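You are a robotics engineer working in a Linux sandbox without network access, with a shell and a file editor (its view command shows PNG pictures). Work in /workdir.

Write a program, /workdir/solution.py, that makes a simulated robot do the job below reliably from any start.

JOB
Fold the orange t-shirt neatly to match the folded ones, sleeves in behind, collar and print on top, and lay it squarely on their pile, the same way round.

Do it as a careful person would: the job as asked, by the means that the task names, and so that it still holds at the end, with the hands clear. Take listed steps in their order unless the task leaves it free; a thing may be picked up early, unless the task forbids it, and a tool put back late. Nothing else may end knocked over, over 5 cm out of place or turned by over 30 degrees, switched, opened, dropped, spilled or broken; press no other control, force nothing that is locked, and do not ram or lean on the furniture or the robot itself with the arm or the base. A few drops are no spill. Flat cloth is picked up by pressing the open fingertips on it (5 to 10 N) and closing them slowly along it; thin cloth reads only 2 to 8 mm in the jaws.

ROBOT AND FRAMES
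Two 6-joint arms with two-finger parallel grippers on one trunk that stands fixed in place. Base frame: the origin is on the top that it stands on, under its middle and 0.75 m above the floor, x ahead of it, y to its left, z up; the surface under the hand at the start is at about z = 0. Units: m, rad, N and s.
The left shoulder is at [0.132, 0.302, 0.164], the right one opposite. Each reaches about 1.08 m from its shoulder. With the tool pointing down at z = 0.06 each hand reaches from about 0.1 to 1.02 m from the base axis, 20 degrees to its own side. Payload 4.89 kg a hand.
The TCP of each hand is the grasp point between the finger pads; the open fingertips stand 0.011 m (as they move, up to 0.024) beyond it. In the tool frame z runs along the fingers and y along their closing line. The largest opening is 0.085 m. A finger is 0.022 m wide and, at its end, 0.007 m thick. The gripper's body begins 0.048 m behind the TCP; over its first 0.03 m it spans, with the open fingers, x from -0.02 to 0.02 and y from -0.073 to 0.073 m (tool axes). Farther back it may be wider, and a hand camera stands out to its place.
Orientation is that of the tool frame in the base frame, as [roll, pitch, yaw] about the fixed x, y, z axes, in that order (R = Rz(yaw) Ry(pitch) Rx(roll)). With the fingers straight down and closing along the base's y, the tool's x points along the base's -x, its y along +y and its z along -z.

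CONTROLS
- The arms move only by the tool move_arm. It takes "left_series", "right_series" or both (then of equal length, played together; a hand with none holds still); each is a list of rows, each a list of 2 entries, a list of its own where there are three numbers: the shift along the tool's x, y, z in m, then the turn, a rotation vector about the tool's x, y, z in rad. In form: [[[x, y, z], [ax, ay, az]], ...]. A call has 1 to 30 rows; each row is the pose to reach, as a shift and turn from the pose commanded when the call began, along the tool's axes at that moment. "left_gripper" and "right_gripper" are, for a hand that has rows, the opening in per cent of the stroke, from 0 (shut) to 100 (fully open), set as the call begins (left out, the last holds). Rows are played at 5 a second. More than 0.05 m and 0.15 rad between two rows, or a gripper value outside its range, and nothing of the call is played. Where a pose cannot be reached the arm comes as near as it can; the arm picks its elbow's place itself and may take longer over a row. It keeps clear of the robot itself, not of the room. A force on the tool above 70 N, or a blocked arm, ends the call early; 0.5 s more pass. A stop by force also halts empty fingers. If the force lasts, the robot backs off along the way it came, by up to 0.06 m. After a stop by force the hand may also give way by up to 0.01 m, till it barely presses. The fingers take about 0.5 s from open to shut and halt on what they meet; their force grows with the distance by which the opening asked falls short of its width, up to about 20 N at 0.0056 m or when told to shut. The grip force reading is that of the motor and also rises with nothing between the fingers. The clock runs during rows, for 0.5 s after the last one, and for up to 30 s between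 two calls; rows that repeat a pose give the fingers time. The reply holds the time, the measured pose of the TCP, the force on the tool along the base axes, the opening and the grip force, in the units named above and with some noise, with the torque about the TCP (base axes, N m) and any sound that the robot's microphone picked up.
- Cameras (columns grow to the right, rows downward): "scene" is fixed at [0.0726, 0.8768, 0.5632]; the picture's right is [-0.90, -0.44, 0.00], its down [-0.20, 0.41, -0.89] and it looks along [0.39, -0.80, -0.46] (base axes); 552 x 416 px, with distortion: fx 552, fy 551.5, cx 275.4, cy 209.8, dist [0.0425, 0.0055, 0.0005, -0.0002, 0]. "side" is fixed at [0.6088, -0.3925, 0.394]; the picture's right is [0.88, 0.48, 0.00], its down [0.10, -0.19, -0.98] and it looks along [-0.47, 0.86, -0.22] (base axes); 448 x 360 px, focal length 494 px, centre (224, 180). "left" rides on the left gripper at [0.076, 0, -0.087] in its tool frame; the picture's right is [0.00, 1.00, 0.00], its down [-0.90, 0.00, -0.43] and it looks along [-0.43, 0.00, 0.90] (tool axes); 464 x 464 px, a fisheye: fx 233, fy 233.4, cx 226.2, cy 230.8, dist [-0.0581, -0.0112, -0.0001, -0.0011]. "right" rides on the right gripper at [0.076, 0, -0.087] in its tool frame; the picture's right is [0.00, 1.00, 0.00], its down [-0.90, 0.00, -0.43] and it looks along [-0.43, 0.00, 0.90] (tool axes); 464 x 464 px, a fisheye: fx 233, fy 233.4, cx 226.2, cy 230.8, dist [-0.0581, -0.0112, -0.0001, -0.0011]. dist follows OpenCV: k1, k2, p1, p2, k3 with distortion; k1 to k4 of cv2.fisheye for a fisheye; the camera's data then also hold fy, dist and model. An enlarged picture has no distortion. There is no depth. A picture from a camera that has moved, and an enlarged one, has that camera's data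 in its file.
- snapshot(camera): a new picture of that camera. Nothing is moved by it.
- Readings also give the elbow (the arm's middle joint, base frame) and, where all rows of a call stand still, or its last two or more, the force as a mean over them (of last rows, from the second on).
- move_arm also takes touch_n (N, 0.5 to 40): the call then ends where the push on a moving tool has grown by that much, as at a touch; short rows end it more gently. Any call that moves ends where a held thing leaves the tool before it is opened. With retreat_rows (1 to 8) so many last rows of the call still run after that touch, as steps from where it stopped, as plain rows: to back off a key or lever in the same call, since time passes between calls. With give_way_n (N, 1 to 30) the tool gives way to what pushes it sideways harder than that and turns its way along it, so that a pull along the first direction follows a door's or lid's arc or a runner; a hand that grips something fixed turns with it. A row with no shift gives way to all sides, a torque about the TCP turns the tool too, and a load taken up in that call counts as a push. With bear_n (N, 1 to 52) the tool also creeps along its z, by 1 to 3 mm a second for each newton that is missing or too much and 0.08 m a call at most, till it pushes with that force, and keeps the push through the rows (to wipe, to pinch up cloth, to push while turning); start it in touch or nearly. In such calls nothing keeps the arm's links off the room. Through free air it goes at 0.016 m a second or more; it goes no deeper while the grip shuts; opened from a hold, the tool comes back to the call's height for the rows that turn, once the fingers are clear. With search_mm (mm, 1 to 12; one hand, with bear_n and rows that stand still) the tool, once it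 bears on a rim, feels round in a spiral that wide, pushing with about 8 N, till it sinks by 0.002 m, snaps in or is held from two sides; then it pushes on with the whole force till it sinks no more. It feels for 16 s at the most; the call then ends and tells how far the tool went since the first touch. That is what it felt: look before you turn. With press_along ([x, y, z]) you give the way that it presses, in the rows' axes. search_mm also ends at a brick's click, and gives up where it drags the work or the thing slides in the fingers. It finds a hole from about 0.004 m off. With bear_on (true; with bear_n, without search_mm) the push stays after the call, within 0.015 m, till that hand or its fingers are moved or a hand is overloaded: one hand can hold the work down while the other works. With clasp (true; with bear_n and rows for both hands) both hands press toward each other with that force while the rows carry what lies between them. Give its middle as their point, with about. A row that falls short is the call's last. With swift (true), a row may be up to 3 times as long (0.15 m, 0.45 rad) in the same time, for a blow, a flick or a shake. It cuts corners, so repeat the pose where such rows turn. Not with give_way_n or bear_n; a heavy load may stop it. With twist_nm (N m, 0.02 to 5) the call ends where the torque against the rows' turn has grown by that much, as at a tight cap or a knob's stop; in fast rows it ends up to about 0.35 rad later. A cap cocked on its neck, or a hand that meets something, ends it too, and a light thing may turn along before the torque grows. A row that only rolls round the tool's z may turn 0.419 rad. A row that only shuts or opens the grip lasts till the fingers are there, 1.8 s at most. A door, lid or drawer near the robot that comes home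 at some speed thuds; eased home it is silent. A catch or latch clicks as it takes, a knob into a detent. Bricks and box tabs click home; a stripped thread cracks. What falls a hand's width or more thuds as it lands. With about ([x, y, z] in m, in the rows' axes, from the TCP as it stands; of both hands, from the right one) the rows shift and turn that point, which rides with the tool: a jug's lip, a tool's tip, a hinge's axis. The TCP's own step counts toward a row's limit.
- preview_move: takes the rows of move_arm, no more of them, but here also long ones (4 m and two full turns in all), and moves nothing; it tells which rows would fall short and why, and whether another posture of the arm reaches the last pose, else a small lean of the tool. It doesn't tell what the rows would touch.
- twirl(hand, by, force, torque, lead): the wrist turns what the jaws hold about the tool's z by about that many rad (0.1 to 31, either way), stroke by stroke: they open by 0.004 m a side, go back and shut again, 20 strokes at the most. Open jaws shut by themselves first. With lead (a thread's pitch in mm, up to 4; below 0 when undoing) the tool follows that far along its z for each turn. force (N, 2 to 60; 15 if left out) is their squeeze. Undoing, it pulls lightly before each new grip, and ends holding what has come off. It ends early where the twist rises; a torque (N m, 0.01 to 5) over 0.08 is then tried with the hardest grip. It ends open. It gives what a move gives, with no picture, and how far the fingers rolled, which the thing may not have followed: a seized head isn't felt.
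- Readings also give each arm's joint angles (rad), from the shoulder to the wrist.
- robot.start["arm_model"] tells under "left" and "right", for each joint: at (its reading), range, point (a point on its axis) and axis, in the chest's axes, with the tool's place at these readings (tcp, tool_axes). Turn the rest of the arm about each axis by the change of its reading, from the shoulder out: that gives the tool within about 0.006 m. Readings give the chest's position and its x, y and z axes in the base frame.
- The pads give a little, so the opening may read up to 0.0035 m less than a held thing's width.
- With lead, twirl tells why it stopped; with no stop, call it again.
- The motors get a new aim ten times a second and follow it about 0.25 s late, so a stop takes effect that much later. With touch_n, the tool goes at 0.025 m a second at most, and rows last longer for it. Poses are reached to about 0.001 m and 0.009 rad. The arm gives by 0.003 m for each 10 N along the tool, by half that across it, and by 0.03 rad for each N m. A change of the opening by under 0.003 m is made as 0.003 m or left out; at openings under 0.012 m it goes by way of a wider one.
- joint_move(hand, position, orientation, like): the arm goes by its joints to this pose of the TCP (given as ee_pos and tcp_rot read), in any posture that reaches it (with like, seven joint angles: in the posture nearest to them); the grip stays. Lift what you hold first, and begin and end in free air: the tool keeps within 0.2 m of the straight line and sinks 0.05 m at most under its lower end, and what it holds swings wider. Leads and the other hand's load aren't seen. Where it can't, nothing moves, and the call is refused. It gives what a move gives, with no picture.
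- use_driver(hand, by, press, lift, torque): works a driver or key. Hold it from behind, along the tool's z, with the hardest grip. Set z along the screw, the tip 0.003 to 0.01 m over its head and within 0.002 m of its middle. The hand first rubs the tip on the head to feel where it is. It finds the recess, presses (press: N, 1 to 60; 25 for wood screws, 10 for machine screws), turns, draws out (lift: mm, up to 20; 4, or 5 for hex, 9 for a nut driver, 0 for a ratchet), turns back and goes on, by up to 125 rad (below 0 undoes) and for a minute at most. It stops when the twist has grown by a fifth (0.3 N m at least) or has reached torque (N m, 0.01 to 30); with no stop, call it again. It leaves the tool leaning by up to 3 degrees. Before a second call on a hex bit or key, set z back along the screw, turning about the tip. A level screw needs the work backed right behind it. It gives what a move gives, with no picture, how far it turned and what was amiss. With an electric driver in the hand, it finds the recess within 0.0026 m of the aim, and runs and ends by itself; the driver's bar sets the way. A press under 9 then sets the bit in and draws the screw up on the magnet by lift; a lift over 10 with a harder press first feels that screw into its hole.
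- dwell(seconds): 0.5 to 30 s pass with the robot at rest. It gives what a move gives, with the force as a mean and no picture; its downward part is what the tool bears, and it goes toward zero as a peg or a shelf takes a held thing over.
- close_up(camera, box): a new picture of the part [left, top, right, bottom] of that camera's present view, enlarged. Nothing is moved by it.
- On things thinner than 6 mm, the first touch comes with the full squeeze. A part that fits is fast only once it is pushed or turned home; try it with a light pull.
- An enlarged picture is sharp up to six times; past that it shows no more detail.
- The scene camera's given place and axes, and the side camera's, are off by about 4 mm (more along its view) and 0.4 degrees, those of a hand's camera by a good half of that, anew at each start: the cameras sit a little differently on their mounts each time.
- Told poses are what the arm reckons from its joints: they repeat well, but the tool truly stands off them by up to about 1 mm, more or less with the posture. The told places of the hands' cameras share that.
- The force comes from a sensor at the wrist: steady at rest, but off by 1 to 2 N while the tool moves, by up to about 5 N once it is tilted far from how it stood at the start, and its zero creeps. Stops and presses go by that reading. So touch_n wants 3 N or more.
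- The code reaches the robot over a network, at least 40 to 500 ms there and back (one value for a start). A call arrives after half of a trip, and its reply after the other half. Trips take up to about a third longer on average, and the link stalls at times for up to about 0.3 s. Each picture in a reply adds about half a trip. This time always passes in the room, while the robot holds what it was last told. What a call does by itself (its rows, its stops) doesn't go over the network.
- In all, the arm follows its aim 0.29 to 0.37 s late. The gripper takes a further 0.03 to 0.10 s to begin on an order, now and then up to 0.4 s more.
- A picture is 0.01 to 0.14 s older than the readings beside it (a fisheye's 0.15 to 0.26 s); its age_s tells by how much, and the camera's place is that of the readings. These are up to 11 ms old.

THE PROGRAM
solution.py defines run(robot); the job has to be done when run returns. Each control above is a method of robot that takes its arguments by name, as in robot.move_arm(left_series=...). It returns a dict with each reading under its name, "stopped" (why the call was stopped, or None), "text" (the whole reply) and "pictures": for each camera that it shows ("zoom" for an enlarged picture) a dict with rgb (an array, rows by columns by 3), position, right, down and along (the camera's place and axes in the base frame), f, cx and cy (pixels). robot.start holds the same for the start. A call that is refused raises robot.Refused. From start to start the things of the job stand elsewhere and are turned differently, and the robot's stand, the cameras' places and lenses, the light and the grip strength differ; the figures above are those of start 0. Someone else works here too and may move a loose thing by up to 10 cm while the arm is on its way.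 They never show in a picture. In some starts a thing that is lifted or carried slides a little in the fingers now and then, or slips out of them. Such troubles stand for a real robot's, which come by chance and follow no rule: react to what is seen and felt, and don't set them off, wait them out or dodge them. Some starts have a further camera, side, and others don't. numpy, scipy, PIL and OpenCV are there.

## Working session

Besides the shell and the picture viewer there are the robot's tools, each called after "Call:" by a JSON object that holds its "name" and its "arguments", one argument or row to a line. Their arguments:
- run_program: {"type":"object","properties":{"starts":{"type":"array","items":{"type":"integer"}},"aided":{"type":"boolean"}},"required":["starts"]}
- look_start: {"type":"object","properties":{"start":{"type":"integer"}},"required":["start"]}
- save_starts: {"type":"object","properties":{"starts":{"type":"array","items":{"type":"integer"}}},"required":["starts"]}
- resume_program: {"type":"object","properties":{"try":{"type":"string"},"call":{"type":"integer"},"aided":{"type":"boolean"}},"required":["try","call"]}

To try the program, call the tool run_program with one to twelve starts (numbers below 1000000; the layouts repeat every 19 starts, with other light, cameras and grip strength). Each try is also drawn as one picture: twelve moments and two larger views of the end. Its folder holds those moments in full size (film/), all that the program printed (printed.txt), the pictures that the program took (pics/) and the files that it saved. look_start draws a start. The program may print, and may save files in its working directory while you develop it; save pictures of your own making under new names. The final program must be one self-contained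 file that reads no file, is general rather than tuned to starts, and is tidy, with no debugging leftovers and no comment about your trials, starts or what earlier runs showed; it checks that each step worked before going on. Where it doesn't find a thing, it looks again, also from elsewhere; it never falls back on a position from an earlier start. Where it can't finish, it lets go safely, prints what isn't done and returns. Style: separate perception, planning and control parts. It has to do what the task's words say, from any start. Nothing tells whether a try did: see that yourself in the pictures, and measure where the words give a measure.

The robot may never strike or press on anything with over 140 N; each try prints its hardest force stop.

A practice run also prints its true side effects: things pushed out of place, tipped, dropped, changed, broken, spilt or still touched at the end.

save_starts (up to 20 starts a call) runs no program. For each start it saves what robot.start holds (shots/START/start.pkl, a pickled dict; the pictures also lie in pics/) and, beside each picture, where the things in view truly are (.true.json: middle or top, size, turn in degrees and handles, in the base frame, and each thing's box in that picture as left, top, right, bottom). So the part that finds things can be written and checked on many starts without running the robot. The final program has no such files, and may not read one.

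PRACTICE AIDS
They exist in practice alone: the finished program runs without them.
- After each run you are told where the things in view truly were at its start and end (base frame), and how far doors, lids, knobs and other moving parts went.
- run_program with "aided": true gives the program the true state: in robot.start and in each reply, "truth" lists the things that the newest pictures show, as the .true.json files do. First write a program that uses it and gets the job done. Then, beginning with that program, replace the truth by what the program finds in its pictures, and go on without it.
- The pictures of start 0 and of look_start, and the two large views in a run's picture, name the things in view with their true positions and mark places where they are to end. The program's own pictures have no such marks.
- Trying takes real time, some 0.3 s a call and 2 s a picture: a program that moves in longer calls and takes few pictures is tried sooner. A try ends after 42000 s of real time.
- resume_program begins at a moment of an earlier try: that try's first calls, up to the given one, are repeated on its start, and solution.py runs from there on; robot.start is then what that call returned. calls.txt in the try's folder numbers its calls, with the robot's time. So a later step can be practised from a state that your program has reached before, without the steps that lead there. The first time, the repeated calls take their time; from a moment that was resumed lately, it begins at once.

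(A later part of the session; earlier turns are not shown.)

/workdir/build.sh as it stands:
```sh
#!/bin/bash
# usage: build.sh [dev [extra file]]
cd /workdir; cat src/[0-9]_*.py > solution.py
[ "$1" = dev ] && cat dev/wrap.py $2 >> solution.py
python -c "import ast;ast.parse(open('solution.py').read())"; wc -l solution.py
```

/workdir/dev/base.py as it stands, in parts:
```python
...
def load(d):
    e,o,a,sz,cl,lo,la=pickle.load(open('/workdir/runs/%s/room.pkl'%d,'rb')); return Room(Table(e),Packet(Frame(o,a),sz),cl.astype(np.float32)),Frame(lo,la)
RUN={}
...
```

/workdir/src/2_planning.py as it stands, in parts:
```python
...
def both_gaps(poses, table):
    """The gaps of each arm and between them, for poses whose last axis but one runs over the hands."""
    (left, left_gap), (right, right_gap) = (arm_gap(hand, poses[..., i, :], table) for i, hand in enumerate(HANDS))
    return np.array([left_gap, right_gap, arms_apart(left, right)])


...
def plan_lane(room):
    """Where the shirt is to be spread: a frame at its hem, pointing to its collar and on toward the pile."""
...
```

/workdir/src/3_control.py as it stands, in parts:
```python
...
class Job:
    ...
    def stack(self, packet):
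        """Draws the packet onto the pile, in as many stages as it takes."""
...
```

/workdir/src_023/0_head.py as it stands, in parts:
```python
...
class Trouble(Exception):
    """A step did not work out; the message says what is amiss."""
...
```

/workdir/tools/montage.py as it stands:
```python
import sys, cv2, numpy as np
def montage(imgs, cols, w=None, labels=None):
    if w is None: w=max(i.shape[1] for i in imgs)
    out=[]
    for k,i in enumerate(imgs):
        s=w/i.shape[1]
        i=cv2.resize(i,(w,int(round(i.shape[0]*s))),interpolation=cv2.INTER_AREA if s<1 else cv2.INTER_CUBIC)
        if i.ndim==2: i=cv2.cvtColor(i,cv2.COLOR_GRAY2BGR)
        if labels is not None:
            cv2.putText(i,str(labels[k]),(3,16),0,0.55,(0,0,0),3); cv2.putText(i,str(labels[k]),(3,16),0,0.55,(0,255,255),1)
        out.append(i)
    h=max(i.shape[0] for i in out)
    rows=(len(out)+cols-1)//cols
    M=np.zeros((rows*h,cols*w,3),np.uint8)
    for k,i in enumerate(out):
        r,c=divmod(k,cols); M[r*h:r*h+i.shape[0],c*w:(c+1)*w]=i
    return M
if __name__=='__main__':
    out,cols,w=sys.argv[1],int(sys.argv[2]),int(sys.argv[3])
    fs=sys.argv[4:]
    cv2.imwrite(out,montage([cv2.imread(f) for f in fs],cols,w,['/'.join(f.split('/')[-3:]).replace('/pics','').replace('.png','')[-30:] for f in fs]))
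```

```bash
cd /workdir; export OMP_NUM_THREADS=1 OPENBLAS_NUM_THREADS=1; tail -22 /tmp/mock_start3/log.txt | cut -c1-220; diff <(sed -n '/^def plan_lane/,/^def plan_draw_out/p' src_023/2_planning.py) <(sed -n '/^def plan_lane/,/^def plan_draw_out/p' src/2_planning.py); sed -n '/^def plan_side_fold/,/^def plan_half_fold/p' src_023/2_planning.py
cat > dev/t34.py <<'EOF'
exec(open('/workdir/dev/base.py').read())
for i in range(int(sys.argv[1]),19,2):
    room,old=load(RUN[i]); t=time.process_time(); lane=plan_lane(room)
    print(i,RUN[i],'old',old.origin,round(np.degrees(old.angle)),'new',lane.origin,round(np.degrees(lane.angle)),'cpu %.0f'%(time.process_time()-t),flush=True)
EOF
(python dev/t34.py 0 > /tmp/a0.txt & python dev/t34.py 1 > /tmp/a1.txt; wait); sort -n /tmp/a0.txt /tmp/a1.txt
```

```text
  #73 t=121.4 (0s) n=26 left_gripper=58.8 l [0.593, 0.346, 0.42] o=0.0500 F=[0, 0, 0] r [-0.256, -0.095, 0.319] o=0.0500 F=[0, 0, 0] 
FOUND v09 #74 c=[-0.224, -0.028] area=0.036 span=0.266 unseen=0.00 white=1420
PACKET ([-0.224, -0.028], -48.0, [0.208, 0.17])
STEP plan_tow after #74 t=121
CARRY cost 3.7 gap 0.027 cpu 0.3 l [0.378, 0.045] yaw -45 lean [0.0, 0.0]
  #75 t=124.5 (0s) n=12 left_gripper=58.8 l [0.378, 0.045, 0.116] o=0.0500 F=[0, 0, 0] r [-0.227, -0.08, 0.42] o=0.0500 F=[0, 0, 0] 
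  #77 t=125.8 (0s) n=3 left_gripper=58.8 l [0.378, 0.045, 0.022] o=0.0500 F=[0, 0, 0] 
  #78 t=126.7 (0s) n=1 bear_n=6.0 l [0.378, 0.045, 0.022] o=0.0500 F=[0, 0, 0] 
  #79 t=127.6 (0s) n=1 left_gripper=0.0 l [0.378, 0.045, 0.024] o=0.0030 F=[0, 0, 0] 
  #80 t=133.1 (0s) n=24 l [-0.128, -0.245, 0.045] o=0.0030 F=[0, 0, 0] 
  #81 t=134.0 (0s) n=1 left_gripper=58.8 l [-0.128, -0.245, 0.045] o=0.0500 F=[0, 0, 0] 
  #82 t=135.3 (0s) n=3 l [-0.146, -0.237, 0.145] o=0.0500 F=[0, 0, 0] 
  view left [-0.03, -0.33, 0.31, -1.59, -0.0, 0.02] cpu 0.1
  #83 t=137.6 (0s) n=8 left_gripper=58.8 l [-0.028, -0.326, 0.308] o=0.0500 F=[0, 0, 0] r [-0.113, -0.154, 0.42] o=0.0500 F=[0, 0, 0] 
FOUND v10 #84 c=[-0.027, -0.245] area=0.040 span=0.282 unseen=0.00 white=1581
PACKET ([-0.027, -0.245], -0.9, [0.22, 0.18])
STEP plan_tow after #84 t=138
CARRY cost 2.3 gap 0.020 cpu 0.1 r [-0.129, -0.241] yaw 89 lean [0.0, 0.1]
TROUBLE in plan_transit : there is no free way for the arms
TROUBLE in travel : there is no free way for the arms
  #85 t=138.5 (0s) n=1 left_gripper=58.8 l [-0.028, -0.326, 0.308] o=0.0500 F=[0, 0, 0] r [-0.113, -0.154, 0.42] o=0.0500 F=[0, 0, 0] 
  #86 t=139.4 (0s) n=1 l [-0.028, -0.326, 0.308] o=0.0500 F=[0, 0, 0] r [-0.113, -0.154, 0.42] o=0.0500 F=[0, 0, 0] 
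def plan_side_fold(edges, frame, side, table):
    """Fold one side over its fold line by these places on its edge, given in the shirt's frame."""
    choices = []
    for along, across in edges:
        flap = side * across - 0.011 - FOLD_LINE
        first, last = frame.to_base([(along, side * (FOLD_LINE + flap)), (along, side * (FOLD_LINE - flap))])
        yaws = (0.0, QUARTER) if table.inside(first) > 0.015 else (QUARTER,)
        choices.append([fold_track(first, last, frame.angle + yaw, 0.8 * max(flap, 0.02), 0.036, 10) for yaw in yaws])
    return Move(list(itertools.product(*choices)), 0.035, 0.03)


def plan_half_fold(shoulders, frame):
0 023_start247 old [0.509 0.223] -127 new [0.509 0.225] -127 cpu 25
1 022_start153 old [0.517 0.128] -135 new [0.517 0.128] -135 cpu 25
2 023_start268 old [0.521 0.123] -136 new [0.521 0.123] -136 cpu 24
3 023_start250 old [0.518 0.191] -135 new [0.518 0.191] -135 cpu 25
4 023_start270 old [0.472 0.214] -128 new [0.525 0.185] -136 cpu 26
5 018_start62 old [0.52  0.229] -127 new [0.513 0.234] -127 cpu 24
6 020_start120 old [0.512 0.109] -142 new [0.521 0.122] -135 cpu 23
7 023_start254 old [0.447 0.156] -135 new [0.447 0.156] -135 cpu 26
8 023_start274 old [0.521 0.12 ] -135 new [0.521 0.12 ] -135 cpu 24
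9 020_start85 old [0.522 0.119] -135 new [0.522 0.119] -135 cpu 23
10 022_start181 old [0.521 0.119] -136 new [0.52  0.121] -135 cpu 24
11 023_start258 old [0.521 0.121] -136 new [0.521 0.121] -136 cpu 24
12 023_start259 old [0.5   0.237] -85 new [0.447 0.272] -76 cpu 25
13 022_start203 old [0.509 0.241] -127 new [0.509 0.241] -127 cpu 26
14 023_start261 old [0.522 0.12 ] -135 new [0.521 0.12 ] -135 cpu 25
15 023_start281 old [0.462 0.219] -127 new [0.521 0.19 ] -136 cpu 27
16 022_start206 old [0.522 0.238] -131 new [0.522 0.238] -131 cpu 24
17 023_start283 old [0.451 0.155] -136 new [0.445 0.159] -135 cpu 25
18 023_start284 old [0.521 0.117] -135 new [0.521 0.117] -135 cpu 23
```

```bash
cd /workdir; export OMP_NUM_THREADS=1 OPENBLAS_NUM_THREADS=1
cat > dev/x_dump.py <<'EOF'
_pt0=plan_transit
def plan_transit(start,goal,table):
    import pickle
    try: r=_pt0(start,goal,table); g=both_gaps(np.stack([r['left'],r['right']],1),table).min()
    except Trouble: r=None; g=-1
    with open('transits.pkl','ab') as f: pickle.dump((dict(start),dict(goal),table.edges,g),f)
    if r is None: raise Trouble('no way')
    return r
EOF
./build.sh dev dev/x_dump.py; rm -f /tmp/mock_start*/transits.pkl
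(for i in 0 2 4 6 8 10 12 14 16 18; do python dev/mock.py $i | tr '\n' ' '; echo L$i; done > /tmp/a0.txt & for i in 1 3 5 7 9 11 13 15 17; do python dev/mock.py $i | tr '\n' ' '; echo L$i; done > /tmp/a1.txt; wait); cat /tmp/a0.txt /tmp/a1.txt
for i in $(seq 0 18); do echo L$i $(grep -h '^CARRY' /tmp/mock_start$i/log.txt | awk '{print $3"/"$5}'); done
```

```text
1467 solution.py
30 s real, t=134 L0
29 s real, t=145 L2
Not done: no way. 34 s real, t=141 L4
33 s real, t=155 L6
32 s real, t=168 L8
31 s real, t=143 L10
35 s real, t=132 L12
31 s real, t=146 L14
28 s real, t=132 L16
29 s real, t=154 L18
33 s real, t=143 L1
Not done: no way. 34 s real, t=139 L3
29 s real, t=135 L5
47 s real, t=151 L7
30 s real, t=147 L9
32 s real, t=158 L11
29 s real, t=134 L13
Not done: no way. 35 s real, t=154 L15
44 s real, t=151 L17
L0 0.1/0.067 0.6/0.028 0.1/0.089 0.0/0.088 0.0/0.034 0.3/0.026 0.0/0.032
L1 0.0/0.087 1.9/0.023 1.4/0.024 0.5/0.026 0.3/0.024 0.8/0.019 2.6/0.025
L2 0.0/0.085 1.8/0.024 1.4/0.024 0.6/0.023 0.3/0.022 0.8/0.018 2.4/0.022
L3 0.0/0.094 3.4/0.021 2.4/0.016 1.9/0.021 0.4/0.023 0.8/0.025 3.7/0.027 2.3/0.020
L4 0.0/0.094 3.3/0.019 2.3/0.017 1.9/0.022 0.4/0.024 0.9/0.023 3.9/0.033 1.9/0.023
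L5 0.1/0.056 0.7/0.025 0.1/0.079 0.0/0.089 0.0/0.036 0.3/0.037 0.1/0.034
L6 0.0/0.086 1.8/0.024 1.4/0.024 0.6/0.022 0.4/0.019 0.8/0.019 3.6/0.035 1.4/0.021
L7 0.1/0.057 2.6/0.020 1.3/0.022 1.3/0.016 7.1/0.007 4.7/0.016 0.7/0.023
L8 0.0/0.087 2.1/0.022 1.5/0.021 0.6/0.024 0.3/0.024 0.8/0.019 3.6/0.027 2.7/0.025
L9 0.1/0.089 1.9/0.023 1.4/0.022 0.6/0.023 0.3/0.021 0.7/0.022 2.9/0.024
L10 0.0/0.087 2.0/0.022 1.4/0.023 0.5/0.025 0.3/0.024 0.9/0.017 4.4/0.021
L11 0.0/0.088 1.9/0.021 1.4/0.024 0.5/0.025 0.3/0.025 1.0/0.016 3.5/0.039 2.0/0.023
L12 0.0/0.057 1.9/0.021 2.7/0.023 0.0/0.046 0.0/0.069 3.3/0.027 0.1/0.029
L13 0.1/0.067 0.7/0.023 0.1/0.077 0.0/0.090 0.0/0.039 0.3/0.036 0.0/0.035
L14 0.0/0.085 2.1/0.021 1.5/0.023 0.5/0.026 0.3/0.022 1.0/0.017 4.1/0.020
L15 0.0/0.093 3.4/0.020 2.4/0.016 2.0/0.020 0.4/0.023 0.9/0.022 3.7/0.028 2.6/0.022
L16 0.0/0.063 0.6/0.019 0.1/0.076 0.0/0.077 0.0/0.033 0.3/0.025 0.0/0.058
L17 0.1/0.058 2.7/0.020 1.3/0.021 1.4/0.019 6.0/0.008 4.5/0.017 2.7/0.023
L18 0.1/0.088 2.0/0.022 1.5/0.022 0.5/0.025 0.3/0.022 0.8/0.018 3.8/0.019
```

```bash
cd /workdir; export OMP_NUM_THREADS=1 OPENBLAS_NUM_THREADS=1
cat > dev/t35.py <<'EOF'
exec(open('/workdir/dev/base.py').read())
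def transits(i):
    out=[]
    with open('/tmp/mock_start%d/transits.pkl'%i,'rb') as f:
        while 1:
            try: out.append(pickle.load(f))
            except EOFError: return out
if __name__=='__main__':
  for i in range(19):
    T=transits(i); print(i,np.array([t[3] for t in T]))
    for s,g,e,gap in T:
        if gap<0.0:
            print('    ',s['left'],s['right'],'->\n    ',g.get('left'),g.get('right'))
EOF
python dev/t35.py
```

```text
0 [0.119 0.119 0.052 0.168 0.046 0.086 0.119 0.089 0.085 0.049 0.049 0.115 0.034 0.067 0.114 0.044 0.028]
1 [0.127 0.038 0.038 0.119 0.027 0.03  0.036 0.032 0.029 0.139 0.08  0.066 0.038 0.042 0.049 0.04  0.034]
2 [0.127 0.041 0.033 0.121 0.027 0.035 0.036 0.033 0.029 0.133 0.075 0.064 0.036 0.04  0.036 0.04  0.023]
3 [ 0.127  0.029  0.027  0.097  0.033  0.044  0.022  0.021  0.014  0.137  0.037  0.043  0.052  0.041  0.034  0.047 -0.011 -1.   ]
     [-0.146 -0.237  0.145 -1.581  0.1   -0.001] [-0.227 -0.08   0.42   4.675  0.     0.   ] ->
     [-0.028 -0.326  0.308 -1.593 -0.004  0.019] [-0.113 -0.154  0.42   3.985  0.     0.   ]
     [-0.028 -0.326  0.308 -1.593 -0.004  0.019] [-0.113 -0.154  0.42   3.985  0.     0.   ] ->
     [ 0.142  0.007  0.42  -1.644  0.     0.   ] [-0.131 -0.239  0.116  1.555 -0.097  0.202]
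4 [ 0.127  0.037  0.029  0.097  0.034  0.031  0.023  0.031  0.022  0.104  0.036  0.045  0.041  0.04   0.031  0.039 -0.006 -1.   ]
     [-0.165 -0.223  0.145 -1.668  0.189 -0.119] [-0.223 -0.089  0.42   4.241  0.     0.   ] ->
     [-0.057 -0.315  0.302 -1.693  0.025 -0.004] [-0.219 -0.053  0.42   4.19   0.     0.   ]
     [-0.057 -0.315  0.302 -1.693  0.025 -0.004] [-0.219 -0.053  0.42   4.19   0.     0.   ] ->
     [ 0.142  0.007  0.42  -1.744  0.     0.   ] [-0.152 -0.229  0.116  4.617 -0.09   0.109]
5 [0.127 0.129 0.071 0.087 0.043 0.079 0.118 0.087 0.087 0.052 0.045 0.104 0.039 0.059 0.128 0.036 0.021]
6 [ 0.127  0.041  0.03   0.12   0.03   0.031  0.036  0.031  0.026  0.144  0.071  0.067  0.038  0.039  0.037  0.028 -0.01  -0.     0.033]
     [-0.116 -0.211  0.145 -1.673  0.099 -0.01 ] [-0.151 -0.125  0.42   3.697  0.     0.   ] ->
     [-0.027 -0.301  0.291 -1.681  0.024 -0.047] [-0.11  -0.155  0.42   3.857  0.     0.   ]
     [-0.027 -0.301  0.291 -1.681  0.024 -0.047] [-0.11  -0.155  0.42   3.857  0.     0.   ] ->
     [ 0.142  0.007  0.42  -1.732  0.     0.   ] [-0.105 -0.223  0.116  1.466  0.01   0.099]
7 [0.127 0.037 0.031 0.084 0.028 0.033 0.037 0.038 0.018 0.126 0.086 0.073 0.013 0.054 0.022 0.054 0.025 0.03  0.043]
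8 [ 0.127  0.035  0.036  0.118  0.032  0.044  0.033  0.04   0.029  0.093  0.081  0.065  0.042  0.047  0.043  0.049 -0.02  -0.011  0.034  0.013  0.02 ]
     [-0.137 -0.295  0.145 -1.25   0.     0.   ] [-0.239 -0.114  0.42   2.487  0.     0.   ] ->
     [-0.003 -0.341  0.331 -1.222  0.048  0.058] [ 0.218 -0.274  0.42   1.951  0.     0.   ]
     [-0.003 -0.341  0.331 -1.222  0.048  0.058] [ 0.218 -0.274  0.42   1.951  0.     0.   ] ->
     [ 0.063 -0.205  0.409  0.01   0.079 -0.05 ] [ 0.327 -0.237  0.42   1.684  0.     0.   ]
9 [0.127 0.034 0.035 0.12  0.028 0.03  0.035 0.03  0.026 0.134 0.076 0.065 0.044 0.047 0.038 0.043 0.018]
10 [0.127 0.04  0.034 0.12  0.035 0.033 0.036 0.03  0.026 0.141 0.08  0.065 0.042 0.047 0.03  0.036 0.016]
11 [ 0.127  0.042  0.028  0.122  0.038  0.034  0.036  0.039  0.03   0.121  0.085  0.068  0.043  0.044  0.036  0.047 -0.01  -0.01   0.033]
     [-0.099 -0.239  0.145 -1.529  0.     0.   ] [-0.187 -0.101  0.42   2.912  0.     0.   ] ->
     [ 0.005 -0.311  0.297 -1.524 -0.007 -0.042] [-0.051 -0.134  0.42   4.098  0.     0.   ]
     [ 0.005 -0.311  0.297 -1.524 -0.007 -0.042] [-0.051 -0.134  0.42   4.098  0.     0.   ] ->
     [ 0.142  0.007  0.42  -1.576  0.     0.   ] [-0.087 -0.245  0.116  1.615 -0.109  0.195]
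12 [0.127 0.133 0.184 0.089 0.039 0.082 0.054 0.034 0.046 0.088 0.088 0.106 0.021 0.043 0.133 0.061 0.061]
13 [0.122 0.122 0.059 0.17  0.046 0.079 0.12  0.087 0.086 0.05  0.041 0.104 0.04  0.056 0.13  0.04  0.037]
14 [0.127 0.04  0.036 0.118 0.036 0.042 0.036 0.039 0.03  0.087 0.077 0.064 0.038 0.047 0.036 0.037 0.022]
15 [ 0.127  0.036  0.029  0.095  0.033  0.044  0.023  0.032  0.02   0.105  0.036  0.043  0.046  0.042  0.029  0.05  -0.004 -0.004  0.034 -1.   ]
     [-0.155 -0.265  0.145 -1.435  0.099  0.013] [-0.22  -0.09   0.42   4.651  0.     0.   ] ->
     [-0.05  -0.341  0.299 -1.45   0.    -0.001] [-0.221 -0.084  0.42   4.549  0.     0.   ]
     [-0.05  -0.341  0.299 -1.45   0.    -0.001] [-0.221 -0.084  0.42   4.549  0.     0.   ] ->
     [ 0.054 -0.232  0.335  0.204 -0.009 -0.049] [-0.358 -0.243  0.42   3.765  0.     0.   ]
     [-0.126 -0.211  0.344 -3.616 -0.009 -0.105] [-0.498 -0.419  0.42   2.803  0.     0.   ] ->
     [ 0.142  0.007  0.42  -3.667  0.     0.   ] [-0.147 -0.274  0.116  1.704 -0.139  0.284]
16 [0.127 0.128 0.046 0.156 0.101 0.082 0.117 0.076 0.077 0.127 0.033 0.142 0.053 0.059 0.115 0.03  0.039]
17 [0.127 0.033 0.033 0.082 0.029 0.038 0.036 0.037 0.019 0.124 0.09  0.068 0.015 0.052 0.019 0.054 0.033 0.034 0.038]
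18 [0.127 0.052 0.038 0.119 0.038 0.032 0.034 0.04  0.029 0.092 0.08  0.067 0.044 0.045 0.047 0.032 0.03 ]
```

```bash
cd /workdir; for r in 023_start250 023_start270 023_start274; do echo == $r; awk '/STEP plan_tow/{f=1} f' runs/$r/log.txt | grep -v '^TRUTH\|^PILE' | cut -c1-215 | sed 's/F=\[[^]]*\]//g; s/left_gripper=[0-9.]*//' | head -24; done
```

```text
== 023_start250
STEP plan_tow after #72 t=172
CARRY cost 3.6 gap 0.030 cpu 0.3 l [0.366, 0.072] yaw -45 lean [0.0, 0.0]
  #73 t=175.6 (7s) n=10  l [0.366, 0.071, 0.116] o=0.0501  r [-0.189, -0.095, 0.419] o=0.0496  
  #75 t=177.2 (20s) n=3  l [0.368, 0.071, 0.026] o=0.0507  
  #76 t=178.8 (53s) n=1  l [0.369, 0.071, 0.029] o=0.0048  
  #77 t=184.4 (172s) n=24 l [-0.116, -0.238, 0.041] o=0.0045  
AT tow_before
  #79 t=185.8 (27s) n=1  l [-0.116, -0.238, 0.041] o=0.0504  
  #80 t=187.3 (21s) n=4 l [-0.133, -0.229, 0.145] o=0.0504  
  view left [-0.03, -0.31, 0.31, -1.58, 0.02, -0.01] cpu 0.1
  #81 t=189.3 (4s) n=10  l [-0.059, -0.283, 0.264] o=0.0504  r [-0.142, -0.12, 0.419] o=0.0496   NOTE right hand out of reach, approached as far as the arm ca
STEP plan_retreat after #81 t=189
  #82 t=190.5 (2s) n=2 l [-0.048, -0.287, 0.268] o=0.0504  r [-0.17, -0.122, 0.467] o=0.0496  
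  #83 t=192.3 (3s) n=5  l [-0.031, -0.306, 0.305] o=0.0504  r [-0.111, -0.138, 0.42] o=0.0496  
FOUND v10 #84 c=[-0.039, -0.234] area=0.036 span=0.267 unseen=0.00 white=1631
PACKET ([-0.038, -0.233], 2.0, [0.203, 0.176])
STEP plan_tow after #84 t=192
CARRY cost 2.0 gap 0.024 cpu 0.1 r [-0.132, -0.234] yaw 92 lean [-0.0, 0.1]
  #85 t=194.1 (4s) n=23  l [-0.027, -0.298, 0.303] o=0.0504  r [-0.133, -0.143, 0.432] o=0.0496   NOTE left hand out of reach, approached as far as the arm can: 
STEP plan_retreat after #85 t=194
  #86 t=195.2 (3s) n=2 l [-0.03, -0.304, 0.281] o=0.0504  r [-0.17, -0.137, 0.475] o=0.0496  
  transit cpu 0.7
  #87 t=201.4 (11s) n=24  l [0.142, 0.006, 0.42] o=0.0504  r [-0.134, -0.233, 0.117] o=0.0496  
  #89 t=203.1 (12s) n=3 right_gripper=58.8 r [-0.132, -0.235, 0.026] o=0.0501  
== 023_start270
STEP plan_tow after #74 t=180
CARRY cost 3.9 gap 0.022 cpu 0.3 l [0.332, 0.078] yaw -44 lean [0.0, 0.0]
  #75 t=184.2 (8s) n=12  l [0.332, 0.078, 0.115] o=0.0505  r [-0.238, -0.086, 0.42] o=0.0502  
  #77 t=186.0 (22s) n=3  l [0.333, 0.078, 0.025] o=0.0513  
  #78 t=187.7 (55s) n=1  l [0.334, 0.077, 0.028] o=0.0049  
  #79 t=193.6 (214s) n=25 l [-0.14, -0.224, 0.044] o=0.0042  
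AT tow_before
  #81 t=195.1 (56s) n=1  l [-0.14, -0.224, 0.044] o=0.0505  
  #82 t=196.5 (20s) n=3 l [-0.154, -0.209, 0.144] o=0.0505  
  view left [-0.06, -0.3, 0.29, -1.69, -0.0, -0.01] cpu 0.1
  #83 t=199.0 (5s) n=8  l [-0.064, -0.302, 0.292] o=0.0505  r [-0.187, -0.169, 0.42] o=0.0502  
FOUND v10 #84 c=[-0.065, -0.235] area=0.036 span=0.262 unseen=0.00 white=1464
PACKET ([-0.065, -0.233], -6.9, [0.206, 0.174])
STEP plan_tow after #84 t=199
CARRY cost 1.9 gap 0.021 cpu 0.1 r [-0.16, -0.222] yaw 263 lean [0.0, 0.0]
  #85 t=203.9 (8s) n=16  l [0.142, 0.008, 0.418] o=0.0505  r [-0.162, -0.218, 0.115] o=0.0502  
  #87 t=205.7 (13s) n=3 right_gripper=58.8 r [-0.16, -0.22, 0.025] o=0.0509  
  #88 t=207.4 (48s) n=1 right_gripper=0.0 r [-0.161, -0.218, 0.028] o=0.0046  
  #89 t=211.1 (95s) n=14 r [-0.306, 0.05, 0.082] o=0.0042  
AT tow_before
  #91 t=212.7 (30s) n=1 right_gripper=58.8 r [-0.306, 0.05, 0.081] o=0.0502  
  #92 t=214.4 (16s) n=4 r [-0.318, 0.069, 0.185] o=0.0502  
  view right [-0.27, -0.09, 0.31, 4.34, 0.08, -0.09] cpu 0.1
  #93 t=217.7 (6s) n=11  l [0.142, 0.007, 0.418] o=0.0505  r [-0.271, -0.088, 0.308] o=0.0502  
== 023_start274
STEP plan_tow after #73 t=172
CARRY cost 3.5 gap 0.040 cpu 0.3 l [0.379, -0.011] yaw -44 lean [0.0, 0.0]
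  #74 t=175.1 (6s) n=9  l [0.378, -0.01, 0.114] o=0.0495  r [-0.166, -0.114, 0.416] o=0.0507  
  #76 t=177.0 (23s) n=3  l [0.379, -0.01, 0.026] o=0.0507  
  #77 t=178.7 (62s) n=1  l [0.38, -0.01, 0.029] o=0.0063  
  #78 t=183.7 (159s) n=21 l [-0.099, -0.297, 0.038] o=0.0051  
AT tow_before
  #80 t=185.5 (39s) n=1  l [-0.099, -0.297, 0.038] o=0.0495  
  #81 t=187.2 (34s) n=4 l [-0.116, -0.304, 0.145] o=0.0495  
  view left [0.02, -0.34, 0.29, -1.3, 0.04, 0.02] cpu 0.1
  #82 t=189.5 (40s) n=9  l [0.009, -0.336, 0.279] o=0.0495  r [-0.309, -0.255, 0.415] o=0.0507   NOTE left hand out of reach, approached as far as the arm can: r
  view left [-0.11, -0.25, 0.31, -3.18, 0.01, -0.1] cpu 0.1
  #84 t=191.3 (25s) n=16  l [-0.001, -0.33, 0.282] o=0.0495  r [-0.329, -0.277, 0.415] o=0.0507   NOTE left hand out of reach, approached as far as the arm can: 
STEP plan_retreat after #84 t=191
  #85 t=192.5 (19s) n=2 l [0.026, -0.284, 0.281] o=0.0495  r [-0.346, -0.298, 0.439] o=0.0507  
  #86 t=196.4 (54s) n=15  l [-0.109, -0.254, 0.312] o=0.0495  r [-0.446, -0.413, 0.42] o=0.0507  
  view left [0.05, -0.19, 0.33, 0.79, -0.0, -0.06] cpu 0.1
  #88 t=202.2 (83s) n=22  l [0.016, -0.204, 0.33] o=0.0495  r [-0.315, -0.321, 0.42] o=0.0507  
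  #89 t=204.6 (41s) n=8 l [0.05, -0.191, 0.334] o=0.0495  r [-0.28, -0.296, 0.421] o=0.0507  
FOUND v10 #90 c=[-0.014, -0.275] area=0.037 span=0.265 unseen=0.10 white=1271
PACKET ([-0.014, -0.275], 16.2, [0.21, 0.177])
STEP plan_tow after #90 t=205
CARRY cost 2.2 gap 0.018 cpu 0.1 r [-0.11, -0.293] yaw 106 lean [-0.11, 0.38]
  #91 t=209.2 (57s) n=13  l [0.151, -0.12, 0.42] o=0.0495  r [-0.11, -0.294, 0.117] o=0.0507  
```

```bash
cd /workdir; ls runs/023_start250 runs/023_start250/film shots/3/pics; python - <<'EOF'
import cv2,numpy as np,glob
a=[cv2.resize(cv2.imread(f),(552,416)) for f in ['shots/3/pics/000_scene.png','shots/8/pics/000_scene.png']+sorted(glob.glob('runs/023_start250/film/*.png'))[-4:-2]]
cv2.imwrite('viz/a.png',np.vstack([np.hstack(a[:2]),np.hstack(a[2:])]))
EOF
```

```text
runs/023_start250:
calls.txt
film
film.png
log.txt
pics
printed.txt
room.pkl
solution.py
v01.png
v02.png
v03.png
v04.png
v05.png
v06.png
v07.png
v08.png
v09.png
v10.png
v11.png
x01_half_before_left.png
x01_half_before_right.png
x02_tow_before_left.png
x03_tow_before_right.png

runs/023_start250/film:
00_0s.png
01_42s.png
02_61s.png
03_73s.png
04_88s.png
05_107s.png
06_130s.png
07_145s.png
08_162s.png
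09_184s.png
10_208s.png
11_221s.png

shots/3/pics:
000_left.json
000_left.png
000_left.true.json
000_right.json
000_right.png
000_right.true.json
000_scene.json
000_scene.png
000_scene.true.json
000_side.json
000_side.png
000_side.true.json
```

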